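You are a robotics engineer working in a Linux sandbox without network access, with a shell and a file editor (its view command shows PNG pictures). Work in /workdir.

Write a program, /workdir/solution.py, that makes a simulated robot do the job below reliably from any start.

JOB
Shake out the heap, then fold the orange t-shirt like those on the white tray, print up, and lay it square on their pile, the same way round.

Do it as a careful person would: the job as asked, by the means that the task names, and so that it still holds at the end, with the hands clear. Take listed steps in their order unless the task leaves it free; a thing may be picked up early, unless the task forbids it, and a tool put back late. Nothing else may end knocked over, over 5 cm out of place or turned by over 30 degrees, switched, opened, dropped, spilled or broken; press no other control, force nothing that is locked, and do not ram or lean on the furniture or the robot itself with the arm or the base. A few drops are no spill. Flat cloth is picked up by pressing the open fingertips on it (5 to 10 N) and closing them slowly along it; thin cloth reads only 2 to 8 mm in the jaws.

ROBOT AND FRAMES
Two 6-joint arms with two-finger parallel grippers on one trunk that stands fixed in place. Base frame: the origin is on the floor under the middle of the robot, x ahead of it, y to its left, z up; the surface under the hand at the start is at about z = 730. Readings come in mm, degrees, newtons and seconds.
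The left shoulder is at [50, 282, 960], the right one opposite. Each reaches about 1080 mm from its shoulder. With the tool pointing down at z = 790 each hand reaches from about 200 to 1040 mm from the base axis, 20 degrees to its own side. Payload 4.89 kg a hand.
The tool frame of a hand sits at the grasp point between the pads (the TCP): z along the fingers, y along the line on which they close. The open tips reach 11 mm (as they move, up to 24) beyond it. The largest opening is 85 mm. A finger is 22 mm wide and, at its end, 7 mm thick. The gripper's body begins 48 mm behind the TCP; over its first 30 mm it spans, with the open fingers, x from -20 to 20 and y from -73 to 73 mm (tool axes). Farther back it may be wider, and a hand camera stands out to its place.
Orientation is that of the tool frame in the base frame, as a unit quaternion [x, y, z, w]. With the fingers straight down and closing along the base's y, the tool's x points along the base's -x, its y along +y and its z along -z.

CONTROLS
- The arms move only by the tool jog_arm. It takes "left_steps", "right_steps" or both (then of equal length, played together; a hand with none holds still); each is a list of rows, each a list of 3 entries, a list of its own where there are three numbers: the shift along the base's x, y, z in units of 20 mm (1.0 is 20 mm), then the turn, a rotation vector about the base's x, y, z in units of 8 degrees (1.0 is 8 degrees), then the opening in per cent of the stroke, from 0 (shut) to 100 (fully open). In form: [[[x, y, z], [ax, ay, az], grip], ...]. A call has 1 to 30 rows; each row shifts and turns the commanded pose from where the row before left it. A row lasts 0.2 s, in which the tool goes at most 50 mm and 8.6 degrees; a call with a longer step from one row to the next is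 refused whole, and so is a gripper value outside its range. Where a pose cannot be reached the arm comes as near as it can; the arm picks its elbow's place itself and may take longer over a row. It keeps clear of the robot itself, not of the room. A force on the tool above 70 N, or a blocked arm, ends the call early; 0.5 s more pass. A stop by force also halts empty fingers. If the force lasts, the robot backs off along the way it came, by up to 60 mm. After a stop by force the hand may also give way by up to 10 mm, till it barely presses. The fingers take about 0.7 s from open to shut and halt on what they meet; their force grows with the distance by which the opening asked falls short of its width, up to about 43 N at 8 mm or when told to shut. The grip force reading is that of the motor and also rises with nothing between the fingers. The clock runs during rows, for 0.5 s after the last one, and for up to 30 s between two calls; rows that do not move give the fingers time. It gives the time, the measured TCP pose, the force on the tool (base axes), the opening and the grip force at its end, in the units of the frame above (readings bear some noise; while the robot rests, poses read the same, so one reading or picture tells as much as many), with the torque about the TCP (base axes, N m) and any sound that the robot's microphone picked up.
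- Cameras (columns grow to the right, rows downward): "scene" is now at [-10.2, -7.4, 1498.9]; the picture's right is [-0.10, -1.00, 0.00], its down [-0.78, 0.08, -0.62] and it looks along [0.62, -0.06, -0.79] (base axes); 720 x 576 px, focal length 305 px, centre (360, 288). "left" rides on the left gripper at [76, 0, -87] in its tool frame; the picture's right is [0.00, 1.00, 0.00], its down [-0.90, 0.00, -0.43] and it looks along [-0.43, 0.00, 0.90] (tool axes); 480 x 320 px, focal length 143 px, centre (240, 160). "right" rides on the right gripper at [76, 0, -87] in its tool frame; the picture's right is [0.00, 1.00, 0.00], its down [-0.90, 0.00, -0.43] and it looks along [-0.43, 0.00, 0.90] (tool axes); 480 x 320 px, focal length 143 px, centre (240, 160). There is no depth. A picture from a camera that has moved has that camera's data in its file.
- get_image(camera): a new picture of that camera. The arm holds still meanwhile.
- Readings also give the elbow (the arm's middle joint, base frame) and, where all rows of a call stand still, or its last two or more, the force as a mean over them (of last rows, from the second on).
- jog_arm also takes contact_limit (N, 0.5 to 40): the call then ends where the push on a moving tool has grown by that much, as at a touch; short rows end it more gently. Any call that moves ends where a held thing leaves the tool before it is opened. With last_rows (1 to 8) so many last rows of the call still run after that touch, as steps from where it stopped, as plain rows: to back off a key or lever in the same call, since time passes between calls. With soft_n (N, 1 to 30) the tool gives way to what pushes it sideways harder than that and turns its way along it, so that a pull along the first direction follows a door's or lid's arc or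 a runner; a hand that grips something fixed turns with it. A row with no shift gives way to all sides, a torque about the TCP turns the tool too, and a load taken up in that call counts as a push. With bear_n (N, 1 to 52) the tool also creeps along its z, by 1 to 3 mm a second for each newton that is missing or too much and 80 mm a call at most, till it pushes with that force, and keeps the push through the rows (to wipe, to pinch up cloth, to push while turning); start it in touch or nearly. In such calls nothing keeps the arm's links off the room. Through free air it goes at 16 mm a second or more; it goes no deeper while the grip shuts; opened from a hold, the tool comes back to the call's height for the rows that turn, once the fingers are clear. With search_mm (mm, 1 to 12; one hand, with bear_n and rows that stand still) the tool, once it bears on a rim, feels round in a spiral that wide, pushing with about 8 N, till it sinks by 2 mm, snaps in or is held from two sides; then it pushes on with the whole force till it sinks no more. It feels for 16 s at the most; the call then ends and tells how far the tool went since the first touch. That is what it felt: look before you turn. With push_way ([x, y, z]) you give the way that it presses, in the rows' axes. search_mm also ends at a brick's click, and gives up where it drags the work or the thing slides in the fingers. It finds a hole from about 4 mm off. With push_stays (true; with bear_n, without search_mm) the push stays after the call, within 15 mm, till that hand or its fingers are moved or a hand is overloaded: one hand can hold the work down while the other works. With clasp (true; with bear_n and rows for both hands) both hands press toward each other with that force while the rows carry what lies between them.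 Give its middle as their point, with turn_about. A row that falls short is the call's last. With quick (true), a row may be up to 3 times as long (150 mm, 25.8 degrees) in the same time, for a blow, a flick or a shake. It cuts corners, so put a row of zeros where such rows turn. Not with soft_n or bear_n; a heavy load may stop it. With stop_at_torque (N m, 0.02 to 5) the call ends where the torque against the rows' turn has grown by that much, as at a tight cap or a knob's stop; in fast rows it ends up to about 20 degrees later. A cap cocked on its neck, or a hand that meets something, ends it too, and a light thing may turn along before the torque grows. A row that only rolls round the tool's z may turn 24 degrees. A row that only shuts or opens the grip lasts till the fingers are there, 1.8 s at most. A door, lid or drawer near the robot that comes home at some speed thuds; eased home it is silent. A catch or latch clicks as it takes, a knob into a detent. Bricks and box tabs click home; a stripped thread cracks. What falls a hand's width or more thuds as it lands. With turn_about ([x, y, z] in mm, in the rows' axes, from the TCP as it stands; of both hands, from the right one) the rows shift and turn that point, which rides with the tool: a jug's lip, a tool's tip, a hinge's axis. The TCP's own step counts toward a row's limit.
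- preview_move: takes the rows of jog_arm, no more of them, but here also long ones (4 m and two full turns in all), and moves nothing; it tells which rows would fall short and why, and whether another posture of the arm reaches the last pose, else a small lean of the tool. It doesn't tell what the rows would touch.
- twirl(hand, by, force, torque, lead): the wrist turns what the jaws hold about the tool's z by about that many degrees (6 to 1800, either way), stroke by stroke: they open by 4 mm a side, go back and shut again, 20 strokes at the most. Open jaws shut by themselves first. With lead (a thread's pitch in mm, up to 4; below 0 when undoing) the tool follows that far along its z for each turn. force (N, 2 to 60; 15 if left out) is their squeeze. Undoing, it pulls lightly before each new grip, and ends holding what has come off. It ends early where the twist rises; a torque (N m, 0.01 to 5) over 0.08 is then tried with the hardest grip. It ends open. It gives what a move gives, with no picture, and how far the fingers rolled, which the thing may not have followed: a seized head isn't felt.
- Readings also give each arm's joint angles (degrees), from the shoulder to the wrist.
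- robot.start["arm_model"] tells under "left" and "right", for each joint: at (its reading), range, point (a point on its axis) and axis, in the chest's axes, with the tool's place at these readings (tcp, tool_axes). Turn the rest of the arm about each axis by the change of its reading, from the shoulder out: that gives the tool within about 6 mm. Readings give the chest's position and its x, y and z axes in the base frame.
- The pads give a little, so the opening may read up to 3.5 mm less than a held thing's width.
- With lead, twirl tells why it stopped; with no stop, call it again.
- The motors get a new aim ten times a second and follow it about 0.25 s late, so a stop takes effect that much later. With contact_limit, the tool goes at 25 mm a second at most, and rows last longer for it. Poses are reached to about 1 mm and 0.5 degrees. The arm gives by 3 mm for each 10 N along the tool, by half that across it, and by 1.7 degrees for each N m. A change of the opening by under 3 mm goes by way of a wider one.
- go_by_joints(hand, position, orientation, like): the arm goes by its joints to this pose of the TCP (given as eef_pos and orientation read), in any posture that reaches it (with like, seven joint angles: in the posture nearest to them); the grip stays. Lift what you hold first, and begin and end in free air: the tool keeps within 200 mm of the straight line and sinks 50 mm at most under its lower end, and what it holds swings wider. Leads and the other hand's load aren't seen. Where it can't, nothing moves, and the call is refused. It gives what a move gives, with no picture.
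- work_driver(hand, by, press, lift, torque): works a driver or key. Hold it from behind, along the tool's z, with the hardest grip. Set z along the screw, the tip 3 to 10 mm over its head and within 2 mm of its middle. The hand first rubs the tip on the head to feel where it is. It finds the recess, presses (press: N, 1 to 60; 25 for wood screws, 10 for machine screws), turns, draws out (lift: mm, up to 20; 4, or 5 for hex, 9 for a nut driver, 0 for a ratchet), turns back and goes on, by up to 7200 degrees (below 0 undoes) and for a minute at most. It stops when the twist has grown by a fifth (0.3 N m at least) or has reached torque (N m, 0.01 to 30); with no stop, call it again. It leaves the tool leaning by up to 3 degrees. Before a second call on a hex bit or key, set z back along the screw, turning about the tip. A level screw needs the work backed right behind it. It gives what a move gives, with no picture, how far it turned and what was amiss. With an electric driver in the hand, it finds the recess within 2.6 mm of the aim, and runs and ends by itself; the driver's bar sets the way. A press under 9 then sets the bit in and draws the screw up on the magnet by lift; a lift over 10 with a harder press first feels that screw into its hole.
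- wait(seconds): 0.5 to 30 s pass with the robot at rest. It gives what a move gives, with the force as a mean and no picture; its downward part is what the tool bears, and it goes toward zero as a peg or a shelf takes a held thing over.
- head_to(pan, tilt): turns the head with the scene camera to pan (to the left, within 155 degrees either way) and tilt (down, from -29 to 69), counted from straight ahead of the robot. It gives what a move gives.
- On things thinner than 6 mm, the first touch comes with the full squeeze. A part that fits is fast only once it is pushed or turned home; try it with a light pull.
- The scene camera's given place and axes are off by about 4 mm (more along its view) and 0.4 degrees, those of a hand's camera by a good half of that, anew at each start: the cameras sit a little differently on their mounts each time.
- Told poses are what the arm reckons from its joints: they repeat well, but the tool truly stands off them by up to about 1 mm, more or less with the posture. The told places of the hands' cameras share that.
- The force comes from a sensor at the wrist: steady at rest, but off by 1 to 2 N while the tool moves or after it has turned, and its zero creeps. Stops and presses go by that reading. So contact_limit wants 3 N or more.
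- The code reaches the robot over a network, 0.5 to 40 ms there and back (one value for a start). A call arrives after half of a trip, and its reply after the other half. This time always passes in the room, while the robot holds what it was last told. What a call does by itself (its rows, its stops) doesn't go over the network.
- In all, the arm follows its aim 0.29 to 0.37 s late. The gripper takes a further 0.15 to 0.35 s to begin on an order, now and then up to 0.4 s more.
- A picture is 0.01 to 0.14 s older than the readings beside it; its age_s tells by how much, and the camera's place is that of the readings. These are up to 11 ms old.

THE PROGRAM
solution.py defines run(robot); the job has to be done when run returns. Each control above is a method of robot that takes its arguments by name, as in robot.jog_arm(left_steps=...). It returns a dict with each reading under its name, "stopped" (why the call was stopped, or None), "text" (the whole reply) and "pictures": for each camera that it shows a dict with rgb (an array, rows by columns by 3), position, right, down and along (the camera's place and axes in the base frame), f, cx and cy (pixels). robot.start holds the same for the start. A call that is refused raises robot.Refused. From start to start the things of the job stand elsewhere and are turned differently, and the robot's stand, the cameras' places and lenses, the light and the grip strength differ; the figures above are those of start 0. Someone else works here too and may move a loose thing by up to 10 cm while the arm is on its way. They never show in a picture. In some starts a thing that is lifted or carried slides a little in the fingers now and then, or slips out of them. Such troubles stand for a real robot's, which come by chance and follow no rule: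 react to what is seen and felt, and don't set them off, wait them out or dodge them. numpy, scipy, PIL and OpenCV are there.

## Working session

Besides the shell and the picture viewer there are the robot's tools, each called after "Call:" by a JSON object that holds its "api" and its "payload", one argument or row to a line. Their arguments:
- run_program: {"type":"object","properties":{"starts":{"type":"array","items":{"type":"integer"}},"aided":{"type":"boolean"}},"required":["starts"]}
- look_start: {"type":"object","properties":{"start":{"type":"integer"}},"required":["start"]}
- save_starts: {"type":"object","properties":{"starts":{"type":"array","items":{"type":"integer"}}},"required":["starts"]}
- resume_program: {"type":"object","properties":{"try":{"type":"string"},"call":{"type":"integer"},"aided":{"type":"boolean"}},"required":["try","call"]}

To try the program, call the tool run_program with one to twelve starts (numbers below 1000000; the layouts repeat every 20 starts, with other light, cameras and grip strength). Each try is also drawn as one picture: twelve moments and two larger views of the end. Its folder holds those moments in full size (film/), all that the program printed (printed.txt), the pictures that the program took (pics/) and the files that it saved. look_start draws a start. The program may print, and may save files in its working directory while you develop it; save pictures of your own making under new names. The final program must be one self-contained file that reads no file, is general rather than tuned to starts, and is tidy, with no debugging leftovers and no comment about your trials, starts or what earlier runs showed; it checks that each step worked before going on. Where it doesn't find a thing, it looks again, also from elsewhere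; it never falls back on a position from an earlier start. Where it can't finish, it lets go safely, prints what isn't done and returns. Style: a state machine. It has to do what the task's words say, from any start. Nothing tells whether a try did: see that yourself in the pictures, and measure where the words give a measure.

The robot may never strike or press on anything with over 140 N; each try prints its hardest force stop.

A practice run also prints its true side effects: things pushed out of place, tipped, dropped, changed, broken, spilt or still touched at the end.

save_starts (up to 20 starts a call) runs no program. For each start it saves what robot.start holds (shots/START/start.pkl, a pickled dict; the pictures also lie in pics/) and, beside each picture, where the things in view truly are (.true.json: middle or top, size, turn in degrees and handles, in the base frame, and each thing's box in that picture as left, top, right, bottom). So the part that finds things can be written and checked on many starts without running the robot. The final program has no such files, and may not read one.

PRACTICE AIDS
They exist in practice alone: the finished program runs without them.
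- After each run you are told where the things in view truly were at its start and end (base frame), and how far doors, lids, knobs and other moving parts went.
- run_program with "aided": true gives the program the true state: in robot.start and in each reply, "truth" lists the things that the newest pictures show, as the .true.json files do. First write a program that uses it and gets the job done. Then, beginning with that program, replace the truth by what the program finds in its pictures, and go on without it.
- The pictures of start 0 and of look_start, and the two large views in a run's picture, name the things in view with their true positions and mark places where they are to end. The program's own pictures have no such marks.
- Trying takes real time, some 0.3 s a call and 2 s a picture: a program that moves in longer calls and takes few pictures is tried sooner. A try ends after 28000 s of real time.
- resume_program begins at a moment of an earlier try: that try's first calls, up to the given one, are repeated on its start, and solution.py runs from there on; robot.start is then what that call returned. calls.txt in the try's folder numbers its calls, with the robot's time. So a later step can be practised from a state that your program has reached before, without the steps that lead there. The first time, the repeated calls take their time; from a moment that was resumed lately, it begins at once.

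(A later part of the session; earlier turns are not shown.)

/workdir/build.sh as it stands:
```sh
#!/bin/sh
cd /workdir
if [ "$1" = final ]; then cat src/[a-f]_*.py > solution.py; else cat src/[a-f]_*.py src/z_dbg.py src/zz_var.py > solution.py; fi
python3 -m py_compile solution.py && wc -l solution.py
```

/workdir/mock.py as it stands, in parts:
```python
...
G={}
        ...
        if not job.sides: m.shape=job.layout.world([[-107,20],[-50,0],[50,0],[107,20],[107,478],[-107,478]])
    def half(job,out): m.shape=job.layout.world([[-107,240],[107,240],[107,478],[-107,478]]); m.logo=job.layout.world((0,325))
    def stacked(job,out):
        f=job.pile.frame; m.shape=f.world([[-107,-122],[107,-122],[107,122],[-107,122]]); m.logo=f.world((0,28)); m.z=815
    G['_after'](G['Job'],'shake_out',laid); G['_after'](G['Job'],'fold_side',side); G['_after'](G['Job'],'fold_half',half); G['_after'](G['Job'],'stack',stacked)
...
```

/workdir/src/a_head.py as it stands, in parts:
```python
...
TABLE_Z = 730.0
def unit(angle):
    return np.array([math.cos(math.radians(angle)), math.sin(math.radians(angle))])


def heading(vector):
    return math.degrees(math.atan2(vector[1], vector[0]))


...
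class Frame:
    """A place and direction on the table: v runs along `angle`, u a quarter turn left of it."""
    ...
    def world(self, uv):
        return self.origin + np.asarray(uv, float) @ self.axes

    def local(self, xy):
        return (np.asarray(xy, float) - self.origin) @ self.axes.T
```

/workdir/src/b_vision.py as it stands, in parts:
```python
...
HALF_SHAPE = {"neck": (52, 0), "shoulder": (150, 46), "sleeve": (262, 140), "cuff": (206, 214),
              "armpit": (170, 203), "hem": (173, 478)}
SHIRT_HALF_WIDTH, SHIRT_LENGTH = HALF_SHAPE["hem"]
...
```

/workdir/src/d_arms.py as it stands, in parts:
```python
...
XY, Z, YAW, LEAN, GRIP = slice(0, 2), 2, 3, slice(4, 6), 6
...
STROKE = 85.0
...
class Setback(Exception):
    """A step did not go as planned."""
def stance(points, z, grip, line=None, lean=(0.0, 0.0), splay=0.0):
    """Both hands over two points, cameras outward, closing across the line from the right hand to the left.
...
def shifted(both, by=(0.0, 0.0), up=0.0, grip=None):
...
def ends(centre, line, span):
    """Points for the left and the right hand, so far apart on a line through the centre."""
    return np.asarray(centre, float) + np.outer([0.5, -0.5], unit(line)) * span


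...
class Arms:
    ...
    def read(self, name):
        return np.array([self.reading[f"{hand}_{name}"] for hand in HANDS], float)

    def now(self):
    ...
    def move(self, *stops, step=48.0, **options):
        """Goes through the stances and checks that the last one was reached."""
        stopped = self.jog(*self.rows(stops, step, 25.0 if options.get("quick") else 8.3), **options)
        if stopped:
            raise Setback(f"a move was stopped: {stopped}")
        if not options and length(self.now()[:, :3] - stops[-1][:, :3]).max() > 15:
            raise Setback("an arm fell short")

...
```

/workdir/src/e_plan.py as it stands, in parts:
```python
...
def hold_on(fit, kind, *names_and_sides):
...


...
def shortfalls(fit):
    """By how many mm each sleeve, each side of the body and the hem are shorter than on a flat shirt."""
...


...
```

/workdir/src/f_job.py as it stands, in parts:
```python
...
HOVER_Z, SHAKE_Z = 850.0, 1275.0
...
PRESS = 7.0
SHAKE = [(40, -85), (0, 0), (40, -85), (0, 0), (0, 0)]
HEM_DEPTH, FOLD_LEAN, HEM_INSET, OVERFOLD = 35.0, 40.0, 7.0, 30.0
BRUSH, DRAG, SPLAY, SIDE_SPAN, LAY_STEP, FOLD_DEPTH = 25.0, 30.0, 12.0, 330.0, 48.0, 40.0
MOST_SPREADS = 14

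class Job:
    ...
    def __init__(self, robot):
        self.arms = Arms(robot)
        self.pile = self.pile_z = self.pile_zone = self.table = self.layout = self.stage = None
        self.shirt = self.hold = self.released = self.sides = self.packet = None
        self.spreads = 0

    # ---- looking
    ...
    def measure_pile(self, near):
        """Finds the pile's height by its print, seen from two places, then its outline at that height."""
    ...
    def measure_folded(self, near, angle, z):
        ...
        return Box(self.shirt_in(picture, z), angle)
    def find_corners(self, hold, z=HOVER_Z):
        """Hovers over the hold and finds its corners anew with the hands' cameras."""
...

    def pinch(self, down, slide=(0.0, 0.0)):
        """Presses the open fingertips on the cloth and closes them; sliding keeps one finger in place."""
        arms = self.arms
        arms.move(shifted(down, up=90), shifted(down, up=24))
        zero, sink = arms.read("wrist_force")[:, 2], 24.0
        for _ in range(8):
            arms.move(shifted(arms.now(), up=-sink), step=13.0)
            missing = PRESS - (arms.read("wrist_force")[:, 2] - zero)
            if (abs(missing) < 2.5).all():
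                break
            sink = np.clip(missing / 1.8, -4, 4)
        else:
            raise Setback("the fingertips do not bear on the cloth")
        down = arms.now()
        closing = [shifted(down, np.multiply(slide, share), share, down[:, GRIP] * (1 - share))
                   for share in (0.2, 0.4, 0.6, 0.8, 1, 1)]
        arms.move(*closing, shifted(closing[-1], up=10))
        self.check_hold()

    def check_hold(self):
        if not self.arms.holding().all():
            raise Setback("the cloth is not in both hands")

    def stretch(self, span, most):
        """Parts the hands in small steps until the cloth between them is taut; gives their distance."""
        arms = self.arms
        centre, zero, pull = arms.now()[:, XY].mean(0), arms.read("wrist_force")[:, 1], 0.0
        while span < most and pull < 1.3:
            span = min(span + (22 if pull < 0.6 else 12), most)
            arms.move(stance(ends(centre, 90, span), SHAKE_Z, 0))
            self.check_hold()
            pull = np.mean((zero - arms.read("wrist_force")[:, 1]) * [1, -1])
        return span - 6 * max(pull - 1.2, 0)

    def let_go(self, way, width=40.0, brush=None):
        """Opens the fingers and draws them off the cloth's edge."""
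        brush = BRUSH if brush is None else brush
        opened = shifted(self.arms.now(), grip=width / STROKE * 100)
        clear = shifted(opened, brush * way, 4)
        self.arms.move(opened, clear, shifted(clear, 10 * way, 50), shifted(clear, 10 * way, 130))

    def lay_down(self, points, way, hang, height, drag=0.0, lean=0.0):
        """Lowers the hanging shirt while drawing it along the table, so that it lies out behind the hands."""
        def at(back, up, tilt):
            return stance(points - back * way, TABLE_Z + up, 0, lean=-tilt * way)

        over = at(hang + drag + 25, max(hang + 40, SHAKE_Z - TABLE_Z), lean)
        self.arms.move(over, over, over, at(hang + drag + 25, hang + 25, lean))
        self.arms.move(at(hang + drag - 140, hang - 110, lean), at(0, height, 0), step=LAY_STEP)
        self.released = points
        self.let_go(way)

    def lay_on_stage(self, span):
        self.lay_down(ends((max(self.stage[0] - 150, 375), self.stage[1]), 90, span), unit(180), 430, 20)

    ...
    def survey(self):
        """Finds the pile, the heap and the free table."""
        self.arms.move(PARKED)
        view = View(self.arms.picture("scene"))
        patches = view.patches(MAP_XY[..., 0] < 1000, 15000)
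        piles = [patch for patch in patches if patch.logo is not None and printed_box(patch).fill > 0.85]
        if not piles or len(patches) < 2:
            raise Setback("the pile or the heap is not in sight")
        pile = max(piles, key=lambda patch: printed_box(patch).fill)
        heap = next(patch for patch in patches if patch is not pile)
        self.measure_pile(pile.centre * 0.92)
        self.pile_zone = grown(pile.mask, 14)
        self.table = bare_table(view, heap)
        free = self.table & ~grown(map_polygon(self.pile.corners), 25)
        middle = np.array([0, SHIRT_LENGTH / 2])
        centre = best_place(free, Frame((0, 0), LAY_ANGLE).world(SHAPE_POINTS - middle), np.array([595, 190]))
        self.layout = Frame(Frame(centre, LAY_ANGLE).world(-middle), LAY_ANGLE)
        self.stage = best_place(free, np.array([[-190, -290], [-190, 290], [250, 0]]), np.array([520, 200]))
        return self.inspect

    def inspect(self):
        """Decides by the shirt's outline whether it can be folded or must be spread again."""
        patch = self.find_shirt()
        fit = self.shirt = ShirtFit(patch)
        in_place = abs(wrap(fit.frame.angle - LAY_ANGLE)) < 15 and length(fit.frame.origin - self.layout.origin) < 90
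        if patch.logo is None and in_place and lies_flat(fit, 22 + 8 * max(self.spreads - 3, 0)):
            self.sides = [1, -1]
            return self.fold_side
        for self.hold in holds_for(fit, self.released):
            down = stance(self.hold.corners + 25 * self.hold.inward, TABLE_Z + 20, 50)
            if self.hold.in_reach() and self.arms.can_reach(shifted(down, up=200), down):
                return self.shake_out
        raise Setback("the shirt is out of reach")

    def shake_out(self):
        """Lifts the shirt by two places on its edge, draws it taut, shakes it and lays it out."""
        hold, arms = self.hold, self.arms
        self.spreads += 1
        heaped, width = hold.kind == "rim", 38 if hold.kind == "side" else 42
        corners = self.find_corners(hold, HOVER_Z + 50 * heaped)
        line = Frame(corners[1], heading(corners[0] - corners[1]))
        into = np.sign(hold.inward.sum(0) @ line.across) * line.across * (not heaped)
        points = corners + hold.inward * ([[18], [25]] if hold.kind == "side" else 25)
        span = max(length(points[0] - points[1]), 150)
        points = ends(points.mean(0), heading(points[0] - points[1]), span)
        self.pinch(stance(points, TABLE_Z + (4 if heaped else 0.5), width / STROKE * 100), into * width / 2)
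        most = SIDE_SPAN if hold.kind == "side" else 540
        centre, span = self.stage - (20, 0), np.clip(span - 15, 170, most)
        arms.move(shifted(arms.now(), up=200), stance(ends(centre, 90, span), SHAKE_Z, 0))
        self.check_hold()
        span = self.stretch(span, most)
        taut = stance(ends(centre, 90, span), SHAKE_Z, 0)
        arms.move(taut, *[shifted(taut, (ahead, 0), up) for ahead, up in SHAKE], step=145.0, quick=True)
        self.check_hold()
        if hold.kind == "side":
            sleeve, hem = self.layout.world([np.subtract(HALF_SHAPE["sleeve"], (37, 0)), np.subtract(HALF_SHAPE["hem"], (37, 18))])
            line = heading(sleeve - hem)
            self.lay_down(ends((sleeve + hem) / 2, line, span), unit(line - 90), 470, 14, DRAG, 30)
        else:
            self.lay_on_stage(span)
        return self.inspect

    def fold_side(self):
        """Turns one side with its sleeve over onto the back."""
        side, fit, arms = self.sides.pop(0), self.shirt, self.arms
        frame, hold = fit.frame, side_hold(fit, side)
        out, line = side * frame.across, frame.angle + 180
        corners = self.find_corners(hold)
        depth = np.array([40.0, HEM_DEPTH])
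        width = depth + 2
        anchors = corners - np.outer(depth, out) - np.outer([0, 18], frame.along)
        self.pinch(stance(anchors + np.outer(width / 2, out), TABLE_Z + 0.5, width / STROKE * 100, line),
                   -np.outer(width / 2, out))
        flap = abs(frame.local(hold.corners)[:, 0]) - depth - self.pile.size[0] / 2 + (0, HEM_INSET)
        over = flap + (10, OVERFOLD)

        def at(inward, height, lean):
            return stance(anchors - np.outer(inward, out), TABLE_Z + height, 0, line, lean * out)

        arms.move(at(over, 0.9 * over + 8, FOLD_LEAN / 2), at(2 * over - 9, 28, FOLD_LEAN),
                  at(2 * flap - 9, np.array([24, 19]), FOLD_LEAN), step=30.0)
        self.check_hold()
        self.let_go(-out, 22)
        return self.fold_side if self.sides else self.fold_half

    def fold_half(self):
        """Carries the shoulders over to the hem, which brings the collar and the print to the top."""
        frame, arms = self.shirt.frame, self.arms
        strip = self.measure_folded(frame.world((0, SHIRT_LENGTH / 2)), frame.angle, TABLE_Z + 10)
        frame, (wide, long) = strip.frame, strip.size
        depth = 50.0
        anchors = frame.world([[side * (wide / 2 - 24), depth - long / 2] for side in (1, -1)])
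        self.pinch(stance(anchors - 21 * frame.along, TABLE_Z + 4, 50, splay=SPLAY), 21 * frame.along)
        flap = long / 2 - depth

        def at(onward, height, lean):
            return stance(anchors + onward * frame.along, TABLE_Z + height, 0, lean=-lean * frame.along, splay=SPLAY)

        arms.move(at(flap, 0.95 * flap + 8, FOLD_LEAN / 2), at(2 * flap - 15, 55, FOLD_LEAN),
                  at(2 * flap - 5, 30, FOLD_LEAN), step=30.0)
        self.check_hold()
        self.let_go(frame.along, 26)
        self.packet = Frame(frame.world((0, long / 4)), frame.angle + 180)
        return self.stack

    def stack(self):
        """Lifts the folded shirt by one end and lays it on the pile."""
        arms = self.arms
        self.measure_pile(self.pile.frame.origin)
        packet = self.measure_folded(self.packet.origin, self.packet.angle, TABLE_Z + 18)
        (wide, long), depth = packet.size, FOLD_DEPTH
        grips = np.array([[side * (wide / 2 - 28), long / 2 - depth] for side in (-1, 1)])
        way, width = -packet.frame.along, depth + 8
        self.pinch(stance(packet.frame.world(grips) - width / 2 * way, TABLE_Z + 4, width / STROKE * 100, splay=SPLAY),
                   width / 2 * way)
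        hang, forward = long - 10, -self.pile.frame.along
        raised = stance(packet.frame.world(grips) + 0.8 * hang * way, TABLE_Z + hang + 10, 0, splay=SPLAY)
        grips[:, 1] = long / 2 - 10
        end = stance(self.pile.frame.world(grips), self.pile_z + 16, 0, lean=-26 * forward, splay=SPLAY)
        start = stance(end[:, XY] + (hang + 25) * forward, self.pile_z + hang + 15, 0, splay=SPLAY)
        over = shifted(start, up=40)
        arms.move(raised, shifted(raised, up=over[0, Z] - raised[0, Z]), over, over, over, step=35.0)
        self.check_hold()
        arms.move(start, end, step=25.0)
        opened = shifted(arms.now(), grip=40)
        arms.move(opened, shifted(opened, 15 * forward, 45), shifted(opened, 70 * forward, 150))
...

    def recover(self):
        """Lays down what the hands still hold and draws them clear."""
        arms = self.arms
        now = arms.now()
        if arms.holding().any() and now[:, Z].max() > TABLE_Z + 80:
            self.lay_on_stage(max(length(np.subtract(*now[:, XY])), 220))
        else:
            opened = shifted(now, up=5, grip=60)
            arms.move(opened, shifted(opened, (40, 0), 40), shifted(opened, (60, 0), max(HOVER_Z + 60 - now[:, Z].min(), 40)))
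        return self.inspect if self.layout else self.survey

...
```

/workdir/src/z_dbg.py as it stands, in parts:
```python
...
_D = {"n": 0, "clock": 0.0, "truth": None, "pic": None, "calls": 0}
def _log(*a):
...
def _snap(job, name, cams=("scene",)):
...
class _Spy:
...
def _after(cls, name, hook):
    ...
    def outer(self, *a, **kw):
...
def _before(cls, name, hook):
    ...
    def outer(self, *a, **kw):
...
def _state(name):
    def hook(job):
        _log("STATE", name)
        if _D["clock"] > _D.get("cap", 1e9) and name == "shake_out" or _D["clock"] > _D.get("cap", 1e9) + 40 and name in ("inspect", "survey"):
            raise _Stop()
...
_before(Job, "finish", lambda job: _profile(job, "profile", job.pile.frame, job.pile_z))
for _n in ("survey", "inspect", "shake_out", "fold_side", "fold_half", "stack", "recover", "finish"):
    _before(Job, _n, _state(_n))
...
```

```bash
cd /workdir; cp -r src src_v3; python3 - <<'E'
import re
p='src/f_job.py'; s=open(p).read()
def sub(a,b,new):
    global s
    i=s.index(a); j=s.index(b,i); s=s[:i]+new+s[j:]
s=s.replace('''BRUSH, DRAG, SPLAY, SIDE_SPAN, LAY_STEP, FOLD_DEPTH = 25.0, 30.0, 12.0, 330.0, 48.0, 40.0
''','''BRUSH, DRAG, SPLAY, SIDE_SPAN, LAY_STEP, FOLD_DEPTH = 25.0, 30.0, 12.0, 330.0, 48.0, 36.0
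TILT, HEM_PINCH, LIFTED, CARRIED, COLLAR_DEPTH = 12.0, False, -1, -1, 55.0
''')
s=s.replace("        self.spreads = 0\n","        self.spreads = self.strokes = 0\n")
sub("    def pinch(self","    def check_hold",'''    def press(self, down):
        """Sets the fingertips on the cloth with a light force."""
        arms = self.arms
        arms.move(shifted(down, up=90), shifted(down, up=24))
        zero, sink = arms.read("wrist_force")[:, 2], 24.0
        for _ in range(8):
            arms.move(shifted(arms.now(), up=-sink), step=13.0)
            missing = PRESS - (arms.read("wrist_force")[:, 2] - zero)
            if (abs(missing) < 2.5).all():
                return arms.now()
            sink = np.clip(missing / 1.8, -4, 4)
        raise Setback("the fingertips do not bear on the cloth")

    def stroke(self, points, goals, line):
        """Draws the cloth along the table under the fingertips."""
        end = shifted(self.press(stance(points, TABLE_Z + 2, 15, line)), goals - points)
        self.arms.move(end, end, shifted(end, up=130), step=22.0)

    def pinch(self, down, slide=(0.0, 0.0)):
        """Presses the open fingertips on the cloth and closes them; sliding keeps one finger in place."""
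        down = self.press(down)
        closing = [shifted(down, np.multiply(slide, share), share, down[:, GRIP] * (1 - share))
                   for share in (0.2, 0.4, 0.6, 0.8, 1, 1)]
        self.arms.move(*closing, shifted(closing[-1], up=10))
        self.check_hold()

''')
sub("    def stretch(self","    def let_go",'''    def aloft(self, span, tilt):
        """The hands high over the stage, the left one higher by the tilt of the line between them."""
        level, rise = span * unit(tilt)
        return stance(ends(self.stage - (20, 0), 90, level), SHAKE_Z + np.array([rise, -rise]) / 2, 0)

    def stretch(self, span, most, tilt):
        """Parts the hands in small steps until the cloth between them is taut; gives their distance."""
        arms = self.arms
        zero, pull = arms.read("wrist_force")[:, 1], 0.0
        while span < most and pull < 1.3:
            span = min(span + (22 if pull < 0.6 else 12), most)
            arms.move(self.aloft(span, tilt))
            self.check_hold()
            pull = np.mean((zero - arms.read("wrist_force")[:, 1]) * [1, -1])
        return span - 6 * max(pull - 1.2, 0)

''')
sub("        def at(back, up, tilt)","        self.released = points",'''        lead = (points - points.mean(0)) @ way

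        def at(back, up, slant):
            return stance(points - np.outer(back + lead, way), TABLE_Z + up + lead, 0, lean=-slant * way)

        over = at(hang + drag + 25, max(hang + 40, SHAKE_Z - TABLE_Z), lean)
        self.arms.move(over, over, over, at(hang + drag + 25, hang + 25, lean))
        self.arms.move(at(hang + drag - 140, hang - 110, lean), at(lead.max(), height + lead.max(), 0),
                       stance(points, TABLE_Z + height, 0), step=LAY_STEP)
''')
s=s.replace("unit(180), 430, 20)","unit(180), 440, 15)")
s=s.replace("np.array([595, 190]))","np.array([585, 215]))")
sub("        if patch.logo is None and in_place","        for self.hold in",'''        if patch.logo is None and in_place and fit.overlap > 0.78:
            sleeves, body, hem = shortfalls(fit)
            if self.strokes and lies_flat(fit, 30 + 15 * max(self.spreads - 3, 0)):
                self.sides = [1, -1]
                return self.fold_side
            if self.strokes < 2 and max(sleeves) < 70:
                self.strokes += 1
                return self.smooth_sleeves if self.strokes > 1 and max(sleeves) > 20 else self.smooth_hem
''')
s=s.replace("        self.spreads += 1\n","        self.spreads, self.strokes = self.spreads + 1, 0\n")
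sub('''        most = SIDE_SPAN if''','''        else:
            self.lay_on_stage(span)''','''        most, tilt = (SIDE_SPAN, TILT) if hold.kind == "side" else (540, 0)
        span = np.clip(span - 15, 170, most)
        arms.move(shifted(arms.now(), up=200), self.aloft(span, tilt))
        self.check_hold()
        span = self.stretch(span, most, tilt)
        taut = self.aloft(span, tilt)
        arms.move(taut, *[shifted(taut, (ahead, 0), up) for ahead, up in SHAKE], step=145.0, quick=True)
        self.check_hold()
        if hold.kind == "side":
            sleeve, hem = self.layout.world([np.subtract(HALF_SHAPE["sleeve"], (37, 0)), np.subtract(HALF_SHAPE["hem"], (37, 18))])
            line = heading(sleeve - hem)
            self.lay_down(ends((sleeve + hem) / 2, line, span), unit(line - 90 + tilt), 460, 14, DRAG, 30)
''')
s=s.replace('''    def fold_side(self):''','''    def smooth_hem(self):
        """Draws the hem out along the table, which pulls the pleats out of the body."""
        fit, arms = self.shirt, self.arms
        frame, body = fit.frame, shortfalls(fit)[1]
        corners = frame.local(self.find_corners(hold_on(fit, "corners", ("hem", 1), ("hem", -1))))
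        inset = np.array([[22, 20], [-22, 20]])
        reach = (corners[:, 1] + body).mean() + np.clip(body.min(), 15, 50)
        points = frame.world(corners - inset)
        goals = frame.world([[SHIRT_HALF_WIDTH + 2, reach], [-SHIRT_HALF_WIDTH - 2, reach]] - inset)
        if HEM_PINCH:
            self.pinch(stance(points, TABLE_Z + 0.5, 42, frame.angle + 90), -18 * frame.along)
            arms.move(stance((points + goals) / 2 - 30 * frame.along, TABLE_Z + 70, 0, frame.angle + 90),
                      stance(goals - 18 * frame.along, TABLE_Z + 12, 0), step=25.0)
            self.let_go(frame.along)
        else:
            self.stroke(points, goals, frame.angle + 90)
        return self.inspect

    def smooth_sleeves(self):
        """Draws both sleeves outward along the table."""
        fit = self.shirt
        frame = fit.frame
        tips = self.find_corners(hold_on(fit, "corners", ("sleeve", 1), ("sleeve", -1)))
        inset = np.outer([24, -24], frame.across)
        goals = frame.world(np.add(HALF_SHAPE["sleeve"], (8, 0)) * [[1, 1], [-1, 1]])
        self.stroke(tips - inset, goals - inset, frame.angle + 90)
        return self.inspect

    def fold_side(self):''')
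sub("    def fold_half(self):","    def recover",'''    def fold_half(self):
        """Carries one end of the strip over to the other."""
        frame, arms = self.shirt.frame, self.arms
        strip = self.measure_folded(frame.world((0, SHIRT_LENGTH / 2)), frame.angle, TABLE_Z + 10)
        frame, (wide, long) = strip.frame, strip.size
        depth, way = 50.0 if LIFTED < 0 else 40.0, -LIFTED * frame.along
        width = depth - 6 if LIFTED < 0 else depth + 2
        anchors = frame.world([[side * (wide / 2 - 26), LIFTED * (long / 2 - depth)] for side in (1, -1)])
        self.pinch(stance(anchors - width / 2 * way, TABLE_Z + 3, width / STROKE * 100, splay=SPLAY), width / 2 * way)
        behind = np.clip(488 - long, 10, 18) if CARRIED < 0 else np.clip(500 - long, 25, 60)
        flap = (long - LIFTED * behind) / 2 - depth

        def at(onward, height, lean):
            return stance(anchors + onward * way, TABLE_Z + height, 0, lean=-lean * way, splay=SPLAY)

        arms.move(at(flap, 0.95 * flap + 8, FOLD_LEAN / 2), at(2 * flap - 5, 55, FOLD_LEAN),
                  at(2 * flap + 8, 28, FOLD_LEAN), step=30.0)
        self.check_hold()
        self.let_go(way, 30)
        self.packet = Frame(frame.world((0, -LIFTED * long / 4)), frame.angle + 180 * (LIFTED < 0))
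        return self.stack

    def stack(self):
        """Lifts the folded shirt by one end and lays it on the pile."""
        arms = self.arms
        self.measure_pile(self.pile.frame.origin)
        packet = self.measure_folded(self.packet.origin, self.packet.angle, TABLE_Z + 18)
        (wide, long), depth = packet.size, FOLD_DEPTH if CARRIED > 0 else COLLAR_DEPTH
        grips = np.array([[side * (wide / 2 - 28), CARRIED * (long / 2 - depth)] for side in (-1, 1)])
        points = packet.frame.world(grips * [-LIFTED, 1])
        way, width = -CARRIED * packet.frame.along, depth + (8 if CARRIED > 0 else 2)
        self.pinch(stance(points - width / 2 * way, TABLE_Z + 4, width / STROKE * 100, splay=SPLAY), width / 2 * way)
        hang, onward = long - depth + 15, CARRIED * self.pile.frame.along
        raised = stance(points + 0.9 * hang * way, TABLE_Z + hang + 20, 0, splay=SPLAY)
        grips[:, 1] = 4 + CARRIED * (long / 2 - depth + 15)
        end = stance(self.pile.frame.world(grips), self.pile_z + 18, 0, lean=-28 * onward, splay=SPLAY)
        start = stance(end[:, XY] - (hang + (35 if CARRIED > 0 else 15)) * onward, self.pile_z + hang + 20, 0,
                       lean=-32 * onward * (CARRIED < 0), splay=SPLAY)
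        over = shifted(start, up=40)
        beside = shifted(over, (max(430 - over[:, 0].mean(), 0), 0))
        arms.move(raised, shifted(raised, up=over[0, Z] - raised[0, Z]), beside, over, over, over, step=35.0)
        self.check_hold()
        arms.move(start, end, step=25.0)
        if CARRIED < 0:
            self.let_go(onward, 34)
        else:
            opened = shifted(arms.now(), grip=40)
            arms.move(opened, shifted(opened, -15 * onward, 45), shifted(opened, -70 * onward, 150))
        return self.finish

''')
s=s.replace("lean=-28 * onward, splay=SPLAY)","lean=28 * self.pile.frame.along, splay=SPLAY)")
open(p,'w').write(s)
E
cat > src/zz_var.py <<'E'


def _variant(s):
    g = globals()
    _D["cap"] = 170
    g["TILT"] = (15.0, 9.0, 20.0)[s % 3]
    g["SIDE_SPAN"] = (332.0, 346.0)[s // 3 % 2]
    g["DRAG"] = 20.0
    g["HEM_PINCH"] = bool(s // 2 % 2)
    g["HEM_DEPTH"] = (35.0, 28.0)[s % 2]
    g["HEM_INSET"] = 4.0
    g["OVERFOLD"] = (25.0, 12.0)[s // 6 % 2]
    g["LIFTED"], g["CARRIED"] = ((-1, 1), (-1, -1), (1, -1), (1, 1), (-1, -1), (1, -1), (-1, 1), (-1, -1), (1, -1), (1, 1), (1, -1), (-1, 1))[s % 12]
    _log("VARIANT", s, "tilt", TILT, "span", SIDE_SPAN, "pinch", HEM_PINCH, HEM_DEPTH, OVERFOLD, "lifted", LIFTED, "carried", CARRIED)


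_before(Job, "lay_down", lambda job, *a: _snap(job, "hang") if job.spreads > 2 else None)
_after(Job, "fold_side", lambda job, out: job.measure_folded(job.shirt.frame.world((0, 240)), job.shirt.frame.angle, 740) if job.sides and 0 else None)
_after(Job, "check_hold", lambda job, out: _snap(job, "carry") if job.packet is not None and job.arms.now()[0, Z] > 900 else None)
_flat = lies_flat
lies_flat = lambda fit, slack: _flat(fit, 80 if _D["clock"] > 160 else slack + 5)
E
sed -i 's/for _n in ("survey", "inspect", "shake_out", /for _n in ("survey", "inspect", "shake_out", "smooth_hem", "smooth_sleeves", /' src/z_dbg.py
python3 - <<'E'
p='/workdir/mock.py'; s=open(p).read()
s=s.replace("def half(job,out): m.shape=job.layout.world([[-107,240],[107,240],[107,478],[-107,478]]); m.logo=job.layout.world((0,325))",
"""def half(job,out):
        if G['LIFTED']<0: m.shape=job.layout.world([[-107,240],[107,240],[107,478],[-107,478]]); m.logo=job.layout.world((0,325))
        else: m.shape=job.layout.world([[-107,240],[107,240],[107,0],[-107,0]])""")
open(p,'w').write(s)
E
./build.sh; python3 mock.py 0 1 2 3 2>&1 | grep -v "CORNERS\|preview\|STRETCH"
```

```text
1111 solution.py
END 0 224.49999999999994
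03:57:19 t=0.0 #0 VARIANT 0 tilt 15.0 span 332.0 pinch False 35.0 25.0 lifted -1 carried 1
03:57:19 t=7.3 #6 PILE [419.4, -358.5] 150.3 [216.3, 246.6] 796.2 out 1
03:57:19 t=7.3 #6 LAYOUT [503.3, 439.6] [510.0, 180.0]
03:57:19 t=13.1 #11 INSPECT 0/0 ov 0.17 fol 0.18 A 29 logo 0 body [266 354] hem 326 sl [  7 243] shake_out rim [619.9, -181.1] 60.4
03:57:21 t=44.7 #33 INSPECT 0/1 ov 0.47 fol 0.38 A 88 logo 0 body [194 205] hem 34 sl [79 45] shake_out corners [140.6, 214.4] 355.9
03:57:22 t=72.7 #51 INSPECT 0/2 ov 0.98 fol 1.00 A 175 logo 0 body [-6 -6] hem 4 sl [0 0] shake_out side [822.3, 180.8] 180.0
03:57:23 t=101.1 #68 INSPECT 0/3 ov 0.99 fol 1.00 A 174 logo 1 body [-2 -6] hem -0 sl [0 0] shake_out side [505.1, 440.0] 290.0
03:57:24 t=127.5 #84 INSPECT 0/4 ov 0.99 fol 1.00 A 174 logo 0 body [-2 -6] hem -0 sl [0 0] smooth_hem  [505.1, 440.0] 290.0
03:57:25 t=138.8 #92 INSPECT 0/4 ov 0.99 fol 1.00 A 174 logo 0 body [-2 -6] hem -0 sl [0 0] fold_side  [505.1, 440.0] 290.0
03:57:27 t=169.9 #112 FOLDED 0 size [214.1, 475.7] out 1 fill 0.98 [585.2, 216.1] 289.96265629745926
03:57:28 t=191.1 #122 PILE [419.8, -358.9] 149.8 [215.7, 245.9] 795.7 out 1
03:57:28 t=194.0 #124 FOLDED 0 size [210.8, 234.1] out 1 fill 0.98 [626.3, 101.8] 469.96265629745926
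03:57:29 t=224.5 #138 END

END 1 224.3
03:57:29 t=0.0 #0 VARIANT 1 tilt 9.0 span 332.0 pinch False 28.0 25.0 lifted -1 carried -1
03:57:29 t=7.3 #6 PILE [360.3, -379.4] -178.9 [215.8, 246.5] 796.5 out 1
03:57:29 t=7.3 #6 LAYOUT [503.3, 439.6] [520.0, 200.0]
03:57:30 t=13.1 #11 INSPECT 1/0 ov 0.18 fol 0.19 A 31 logo 0 body [262 354] hem 322 sl [  8 254] shake_out rim [617.0, -180.6] 59.3
03:57:31 t=43.6 #32 INSPECT 1/1 ov 0.47 fol 0.37 A 89 logo 0 body [201 194] hem -52 sl [106 106] shake_out corners [858.4, 204.2] 179.8
03:57:32 t=71.4 #50 INSPECT 1/2 ov 0.99 fol 1.00 A 176 logo 1 body [-5 -6] hem 1 sl [0 0] shake_out side [832.7, 200.8] 180.0
03:57:33 t=71.4 #50 !!! NEAR (33, 'upper', 'w2') [693.3, 437.6, 873.0] [372.0, 355.7, 873.0]
03:57:33 t=81.3 #57 !!! NEAR (44, 'upper', 'w2') [500.0, 356.6, 1322.8] [500.0, 43.4, 1273.2]
03:57:34 t=99.4 #67 INSPECT 1/3 ov 0.99 fol 1.00 A 175 logo 1 body [-3 -2] hem -5 sl [1 0] shake_out side [504.6, 439.9] 290.1
03:57:35 t=125.6 #83 INSPECT 1/4 ov 0.99 fol 1.00 A 175 logo 0 body [-3 -2] hem -5 sl [1 0] smooth_hem  [504.6, 439.9] 290.1
03:57:35 t=136.9 #91 INSPECT 1/4 ov 0.99 fol 1.00 A 175 logo 0 body [-3 -2] hem -5 sl [1 0] fold_side  [504.6, 439.9] 290.1
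03:57:37 t=168.0 #111 FOLDED 1 size [214.1, 474.7] out 1 fill 0.97 [585.2, 215.5] 290.05144543361325
03:57:38 t=189.0 #121 PILE [359.8, -380.5] -179.4 [215.8, 245.6] 796.4 out 2
03:57:38 t=191.9 #123 FOLDED 1 size [210.7, 234.4] out 1 fill 0.98 [626.3, 101.4] 470.05144543361325
03:57:39 t=224.3 #138 END

   !!! UNREACHABLE call 119 left [660. 315. 889.] 5.3 [ -14.   24.  102.  117.   62. -175.]
   !!! UNREACHABLE call 119 left [636. 383. 837.] 30.8 [ -22.   26.  110.  126.   58. -175.]
   !!! UNREACHABLE call 119 left [615. 440. 775.] 41.3 [ -29.   32.  114.  132.   56. -175.]
   !!! UNREACHABLE call 120 left [605. 469. 804.] 42.2 [ -32.   28.  113.  125.   58. -175.]
   !!! UNREACHABLE call 120 left [603. 473. 909.] 42.3 [ -33.   18.  108.  110.   58. -175.]
END 2 234.3
03:57:39 t=0.0 #0 VARIANT 2 tilt 20.0 span 332.0 pinch True 35.0 25.0 lifted 1 carried -1
03:57:39 t=7.3 #6 PILE [517.6, -319.6] 156.0 [215.1, 246.0] 796.1 out 2
03:57:39 t=7.3 #6 LAYOUT [523.3, 439.6] [520.0, 200.0]
03:57:40 t=13.1 #11 INSPECT 2/0 ov 0.17 fol 0.18 A 30 logo 0 body [264 343] hem 330 sl [  9 242] shake_out rim [715.5, -179.5] 60.3
03:57:41 t=44.9 #33 INSPECT 2/1 ov 0.48 fol 0.37 A 89 logo 0 body [203 191] hem -52 sl [109 102] shake_out corners [856.5, 200.5] 179.4
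03:57:42 t=72.7 #51 INSPECT 2/2 ov 0.99 fol 1.00 A 176 logo 0 body [-2 -6] hem -2 sl [0 0] shake_out side [831.7, 201.0] 180.1
03:57:44 t=101.5 #68 INSPECT 2/3 ov 0.99 fol 1.00 A 175 logo 1 body [-1 -4] hem -2 sl [-2  0] shake_out side [525.6, 439.7] 289.8
03:57:45 t=128.3 #84 INSPECT 2/4 ov 0.99 fol 1.00 A 175 logo 0 body [-1 -4] hem -2 sl [-2  0] smooth_hem  [525.6, 439.7] 289.8
03:57:46 t=144.5 #95 INSPECT 2/4 ov 0.99 fol 1.00 A 175 logo 0 body [-1 -4] hem -2 sl [-2  0] fold_side  [525.6, 439.7] 289.8
03:57:47 t=175.6 #115 FOLDED 2 size [214.1, 475.8] out 1 fill 0.98 [605.1, 215.5] 289.8362276221631
03:57:48 t=185.2 #119 !!! NEAR (21, 'upper', 'w2') [614.8, 440.5, 775.2] [451.7, 376.4, 777.0]
03:57:48 t=189.5 #120 !!! NEAR (-19, 'upper', 'w2') [602.9, 473.4, 909.2] [438.8, 405.9, 911.2]
03:57:48 t=191.4 #121 !!! NEAR (-5, 'upper', 'w3') [520.0, 430.0, 1133.0] [573.8, -469.6, 1039.1]
03:57:48 t=197.6 #125 PILE [517.4, -319.6] 156.2 [215.7, 245.1] 796.4 out 1
03:57:48 t=201.1 #127 FOLDED 2 size [208.9, 233.8] out 1 fill 0.98 [563.3, 326.9] 289.8362276221631
03:57:49 t=234.3 #142 END

   !!! UNREACHABLE call 121 left [643. 307. 886.] 4.0 [ -14.   23.  105.  118.   62. -175.]
   !!! UNREACHABLE call 121 left [619. 373. 836.] 31.8 [ -22.   24.  114.  128.   58. -175.]
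   !!! UNREACHABLE call 121 left [599. 429. 775.] 42.5 [ -29.   31.  117.  134.   56. -175.]
   !!! UNREACHABLE call 122 left [589. 457. 804.] 43.6 [ -32.   26.  116.  127.   58. -175.]
   !!! UNREACHABLE call 122 left [587. 462. 909.] 43.7 [ -33.   16.  111.  111.   58. -175.]
END 3 236.09999999999997
03:57:49 t=0.0 #0 VARIANT 3 tilt 15.0 span 346.0 pinch True 28.0 25.0 lifted 1 carried 1
03:57:50 t=7.3 #6 PILE [404.9, -319.9] -164.8 [215.2, 246.2] 795.8 out 1
03:57:50 t=7.3 #6 LAYOUT [503.3, 439.6] [530.0, 190.0]
03:57:50 t=13.1 #11 INSPECT 3/0 ov 0.16 fol 0.18 A 28 logo 0 body [277 358] hem 334 sl [  8 242] shake_out rim [619.0, -235.7] 60.5
03:57:51 t=44.7 #33 INSPECT 3/1 ov 0.48 fol 0.37 A 90 logo 0 body [198 191] hem -54 sl [105 108] shake_out corners [866.6, 197.6] 180.0
03:57:53 t=72.5 #51 INSPECT 3/2 ov 0.98 fol 1.00 A 177 logo 1 body [-6 -6] hem -0 sl [ 0 -3] shake_out side [841.5, 190.1] 180.0
03:57:53 t=72.5 #51 !!! NEAR (36, 'upper', 'w2') [705.0, 430.2, 873.0] [378.3, 344.8, 873.0]
03:57:54 t=101.8 #69 INSPECT 3/3 ov 0.98 fol 1.00 A 176 logo 1 body [-7 -7] hem 3 sl [ 0 -1] shake_out side [505.3, 440.1] 289.9
03:57:55 t=129.3 #86 INSPECT 3/4 ov 0.98 fol 1.00 A 176 logo 0 body [-7 -7] hem 3 sl [ 0 -1] smooth_hem  [505.3, 440.1] 289.9
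03:57:56 t=145.1 #97 INSPECT 3/4 ov 0.98 fol 1.00 A 176 logo 0 body [-7 -7] hem 3 sl [ 0 -1] fold_side  [505.3, 440.1] 289.9
03:57:57 t=176.2 #117 FOLDED 3 size [214.1, 475.7] out 1 fill 0.98 [585.2, 216.1] 289.9350216582147
03:57:58 t=185.8 #121 !!! NEAR (14, 'upper', 'w2') [598.9, 429.0, 775.2] [436.4, 365.9, 776.8]
03:57:58 t=190.1 #122 !!! NEAR (-23, 'upper', 'w2') [587.0, 461.9, 909.2] [423.4, 395.4, 911.2]
03:57:58 t=192.0 #123 !!! NEAR (-16, 'upper', 'w3') [520.0, 430.0, 1133.0] [461.1, -469.9, 1038.8]
03:57:58 t=198.0 #127 PILE [404.7, -319.3] -164.9 [216.2, 246.4] 796.0 out 1
03:57:58 t=201.5 #129 FOLDED 3 size [208.6, 236.0] out 1 fill 0.98 [543.8, 326.2] 289.9350216582147
03:58:00 t=236.1 #144 END
```

```bash
cd /workdir; python3 - <<'E'
p='src/f_job.py'; s=open(p).read()
s=s.replace("np.array([585, 215]))","np.array([595, 205]))")
s=s.replace("""            return stance(anchors + onward * way, TABLE_Z + height, 0, lean=-lean * way, splay=SPLAY)""","""            return stance(anchors + onward * way, TABLE_Z + height, 0, lean=-lean * way * (LIFTED < 0), splay=SPLAY)""")
open(p,'w').write(s)
E
./build.sh; (python3 mock.py 2 3 5 8 2>&1 | grep  "!!!\|END\|Error\|VARI\|: ") ; python3 mock.py 4 7 10 9 2>&1 | grep  "!!!\|END\|Error\|VARI\|: "
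```

```text
1111 solution.py
END 2 234.10000000000002
03:58:10 t=0.0 #0 VARIANT 2 tilt 20.0 span 332.0 pinch True 35.0 25.0 lifted 1 carried -1
03:58:20 t=234.1 #142 END
END 3 236.29999999999998
03:58:21 t=0.0 #0 VARIANT 3 tilt 15.0 span 346.0 pinch True 28.0 25.0 lifted 1 carried 1
03:58:24 t=72.5 #51 !!! NEAR (36, 'upper', 'w2') [705.0, 430.2, 873.0] [378.3, 344.8, 873.0]
03:58:31 t=236.3 #144 END
END 5 231.20000000000002
03:58:31 t=0.0 #0 VARIANT 5 tilt 20.0 span 346.0 pinch False 28.0 25.0 lifted 1 carried -1
03:58:34 t=71.1 #49 !!! NEAR (36, 'upper', 'w2') [687.0, 439.2, 873.0] [373.8, 357.3, 873.0]
03:58:34 t=81.0 #56 !!! NEAR (43, 'upper', 'w2') [500.0, 349.9, 1352.6] [500.0, 50.1, 1243.4]
03:58:40 t=231.2 #139 END
END 8 229.70000000000002
03:58:40 t=0.0 #0 VARIANT 8 tilt 20.0 span 332.0 pinch False 35.0 12.0 lifted 1 carried -1
03:58:50 t=229.7 #138 END
END 4 224.8
03:58:51 t=0.0 #0 VARIANT 4 tilt 9.0 span 346.0 pinch False 35.0 25.0 lifted -1 carried -1
03:59:00 t=224.8 #139 END
END 7 226.80000000000004
03:59:01 t=0.0 #0 VARIANT 7 tilt 9.0 span 332.0 pinch True 28.0 12.0 lifted -1 carried -1
03:59:10 t=226.8 #139 END
END 10 233.50000000000006
03:59:10 t=0.0 #0 VARIANT 10 tilt 9.0 span 346.0 pinch True 35.0 12.0 lifted 1 carried -1
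03:59:20 t=233.5 #142 END
END 9 230.60000000000002
03:59:20 t=0.0 #0 VARIANT 9 tilt 15.0 span 346.0 pinch False 28.0 12.0 lifted 1 carried 1
03:59:24 t=71.1 #49 !!! NEAR (32, 'upper', 'w2') [692.3, 438.5, 873.0] [371.3, 357.0, 873.0]
03:59:24 t=81.0 #56 !!! NEAR (44, 'upper', 'w2') [500.0, 353.1, 1339.0] [500.0, 46.9, 1257.0]
03:59:30 t=230.6 #139 END
```

```bash
cd /workdir; sed -i 's/_D.get("cap", 1e9) + 40/_D.get("cap", 1e9) + 60/' src/z_dbg.py; sed -i 's/_D\["cap"\] = 170/_D["cap"] = 165/; s/_D\["clock"\] > 160/_D["clock"] > 150/' src/zz_var.py; ./build.sh
```

```text
1111 solution.py
```

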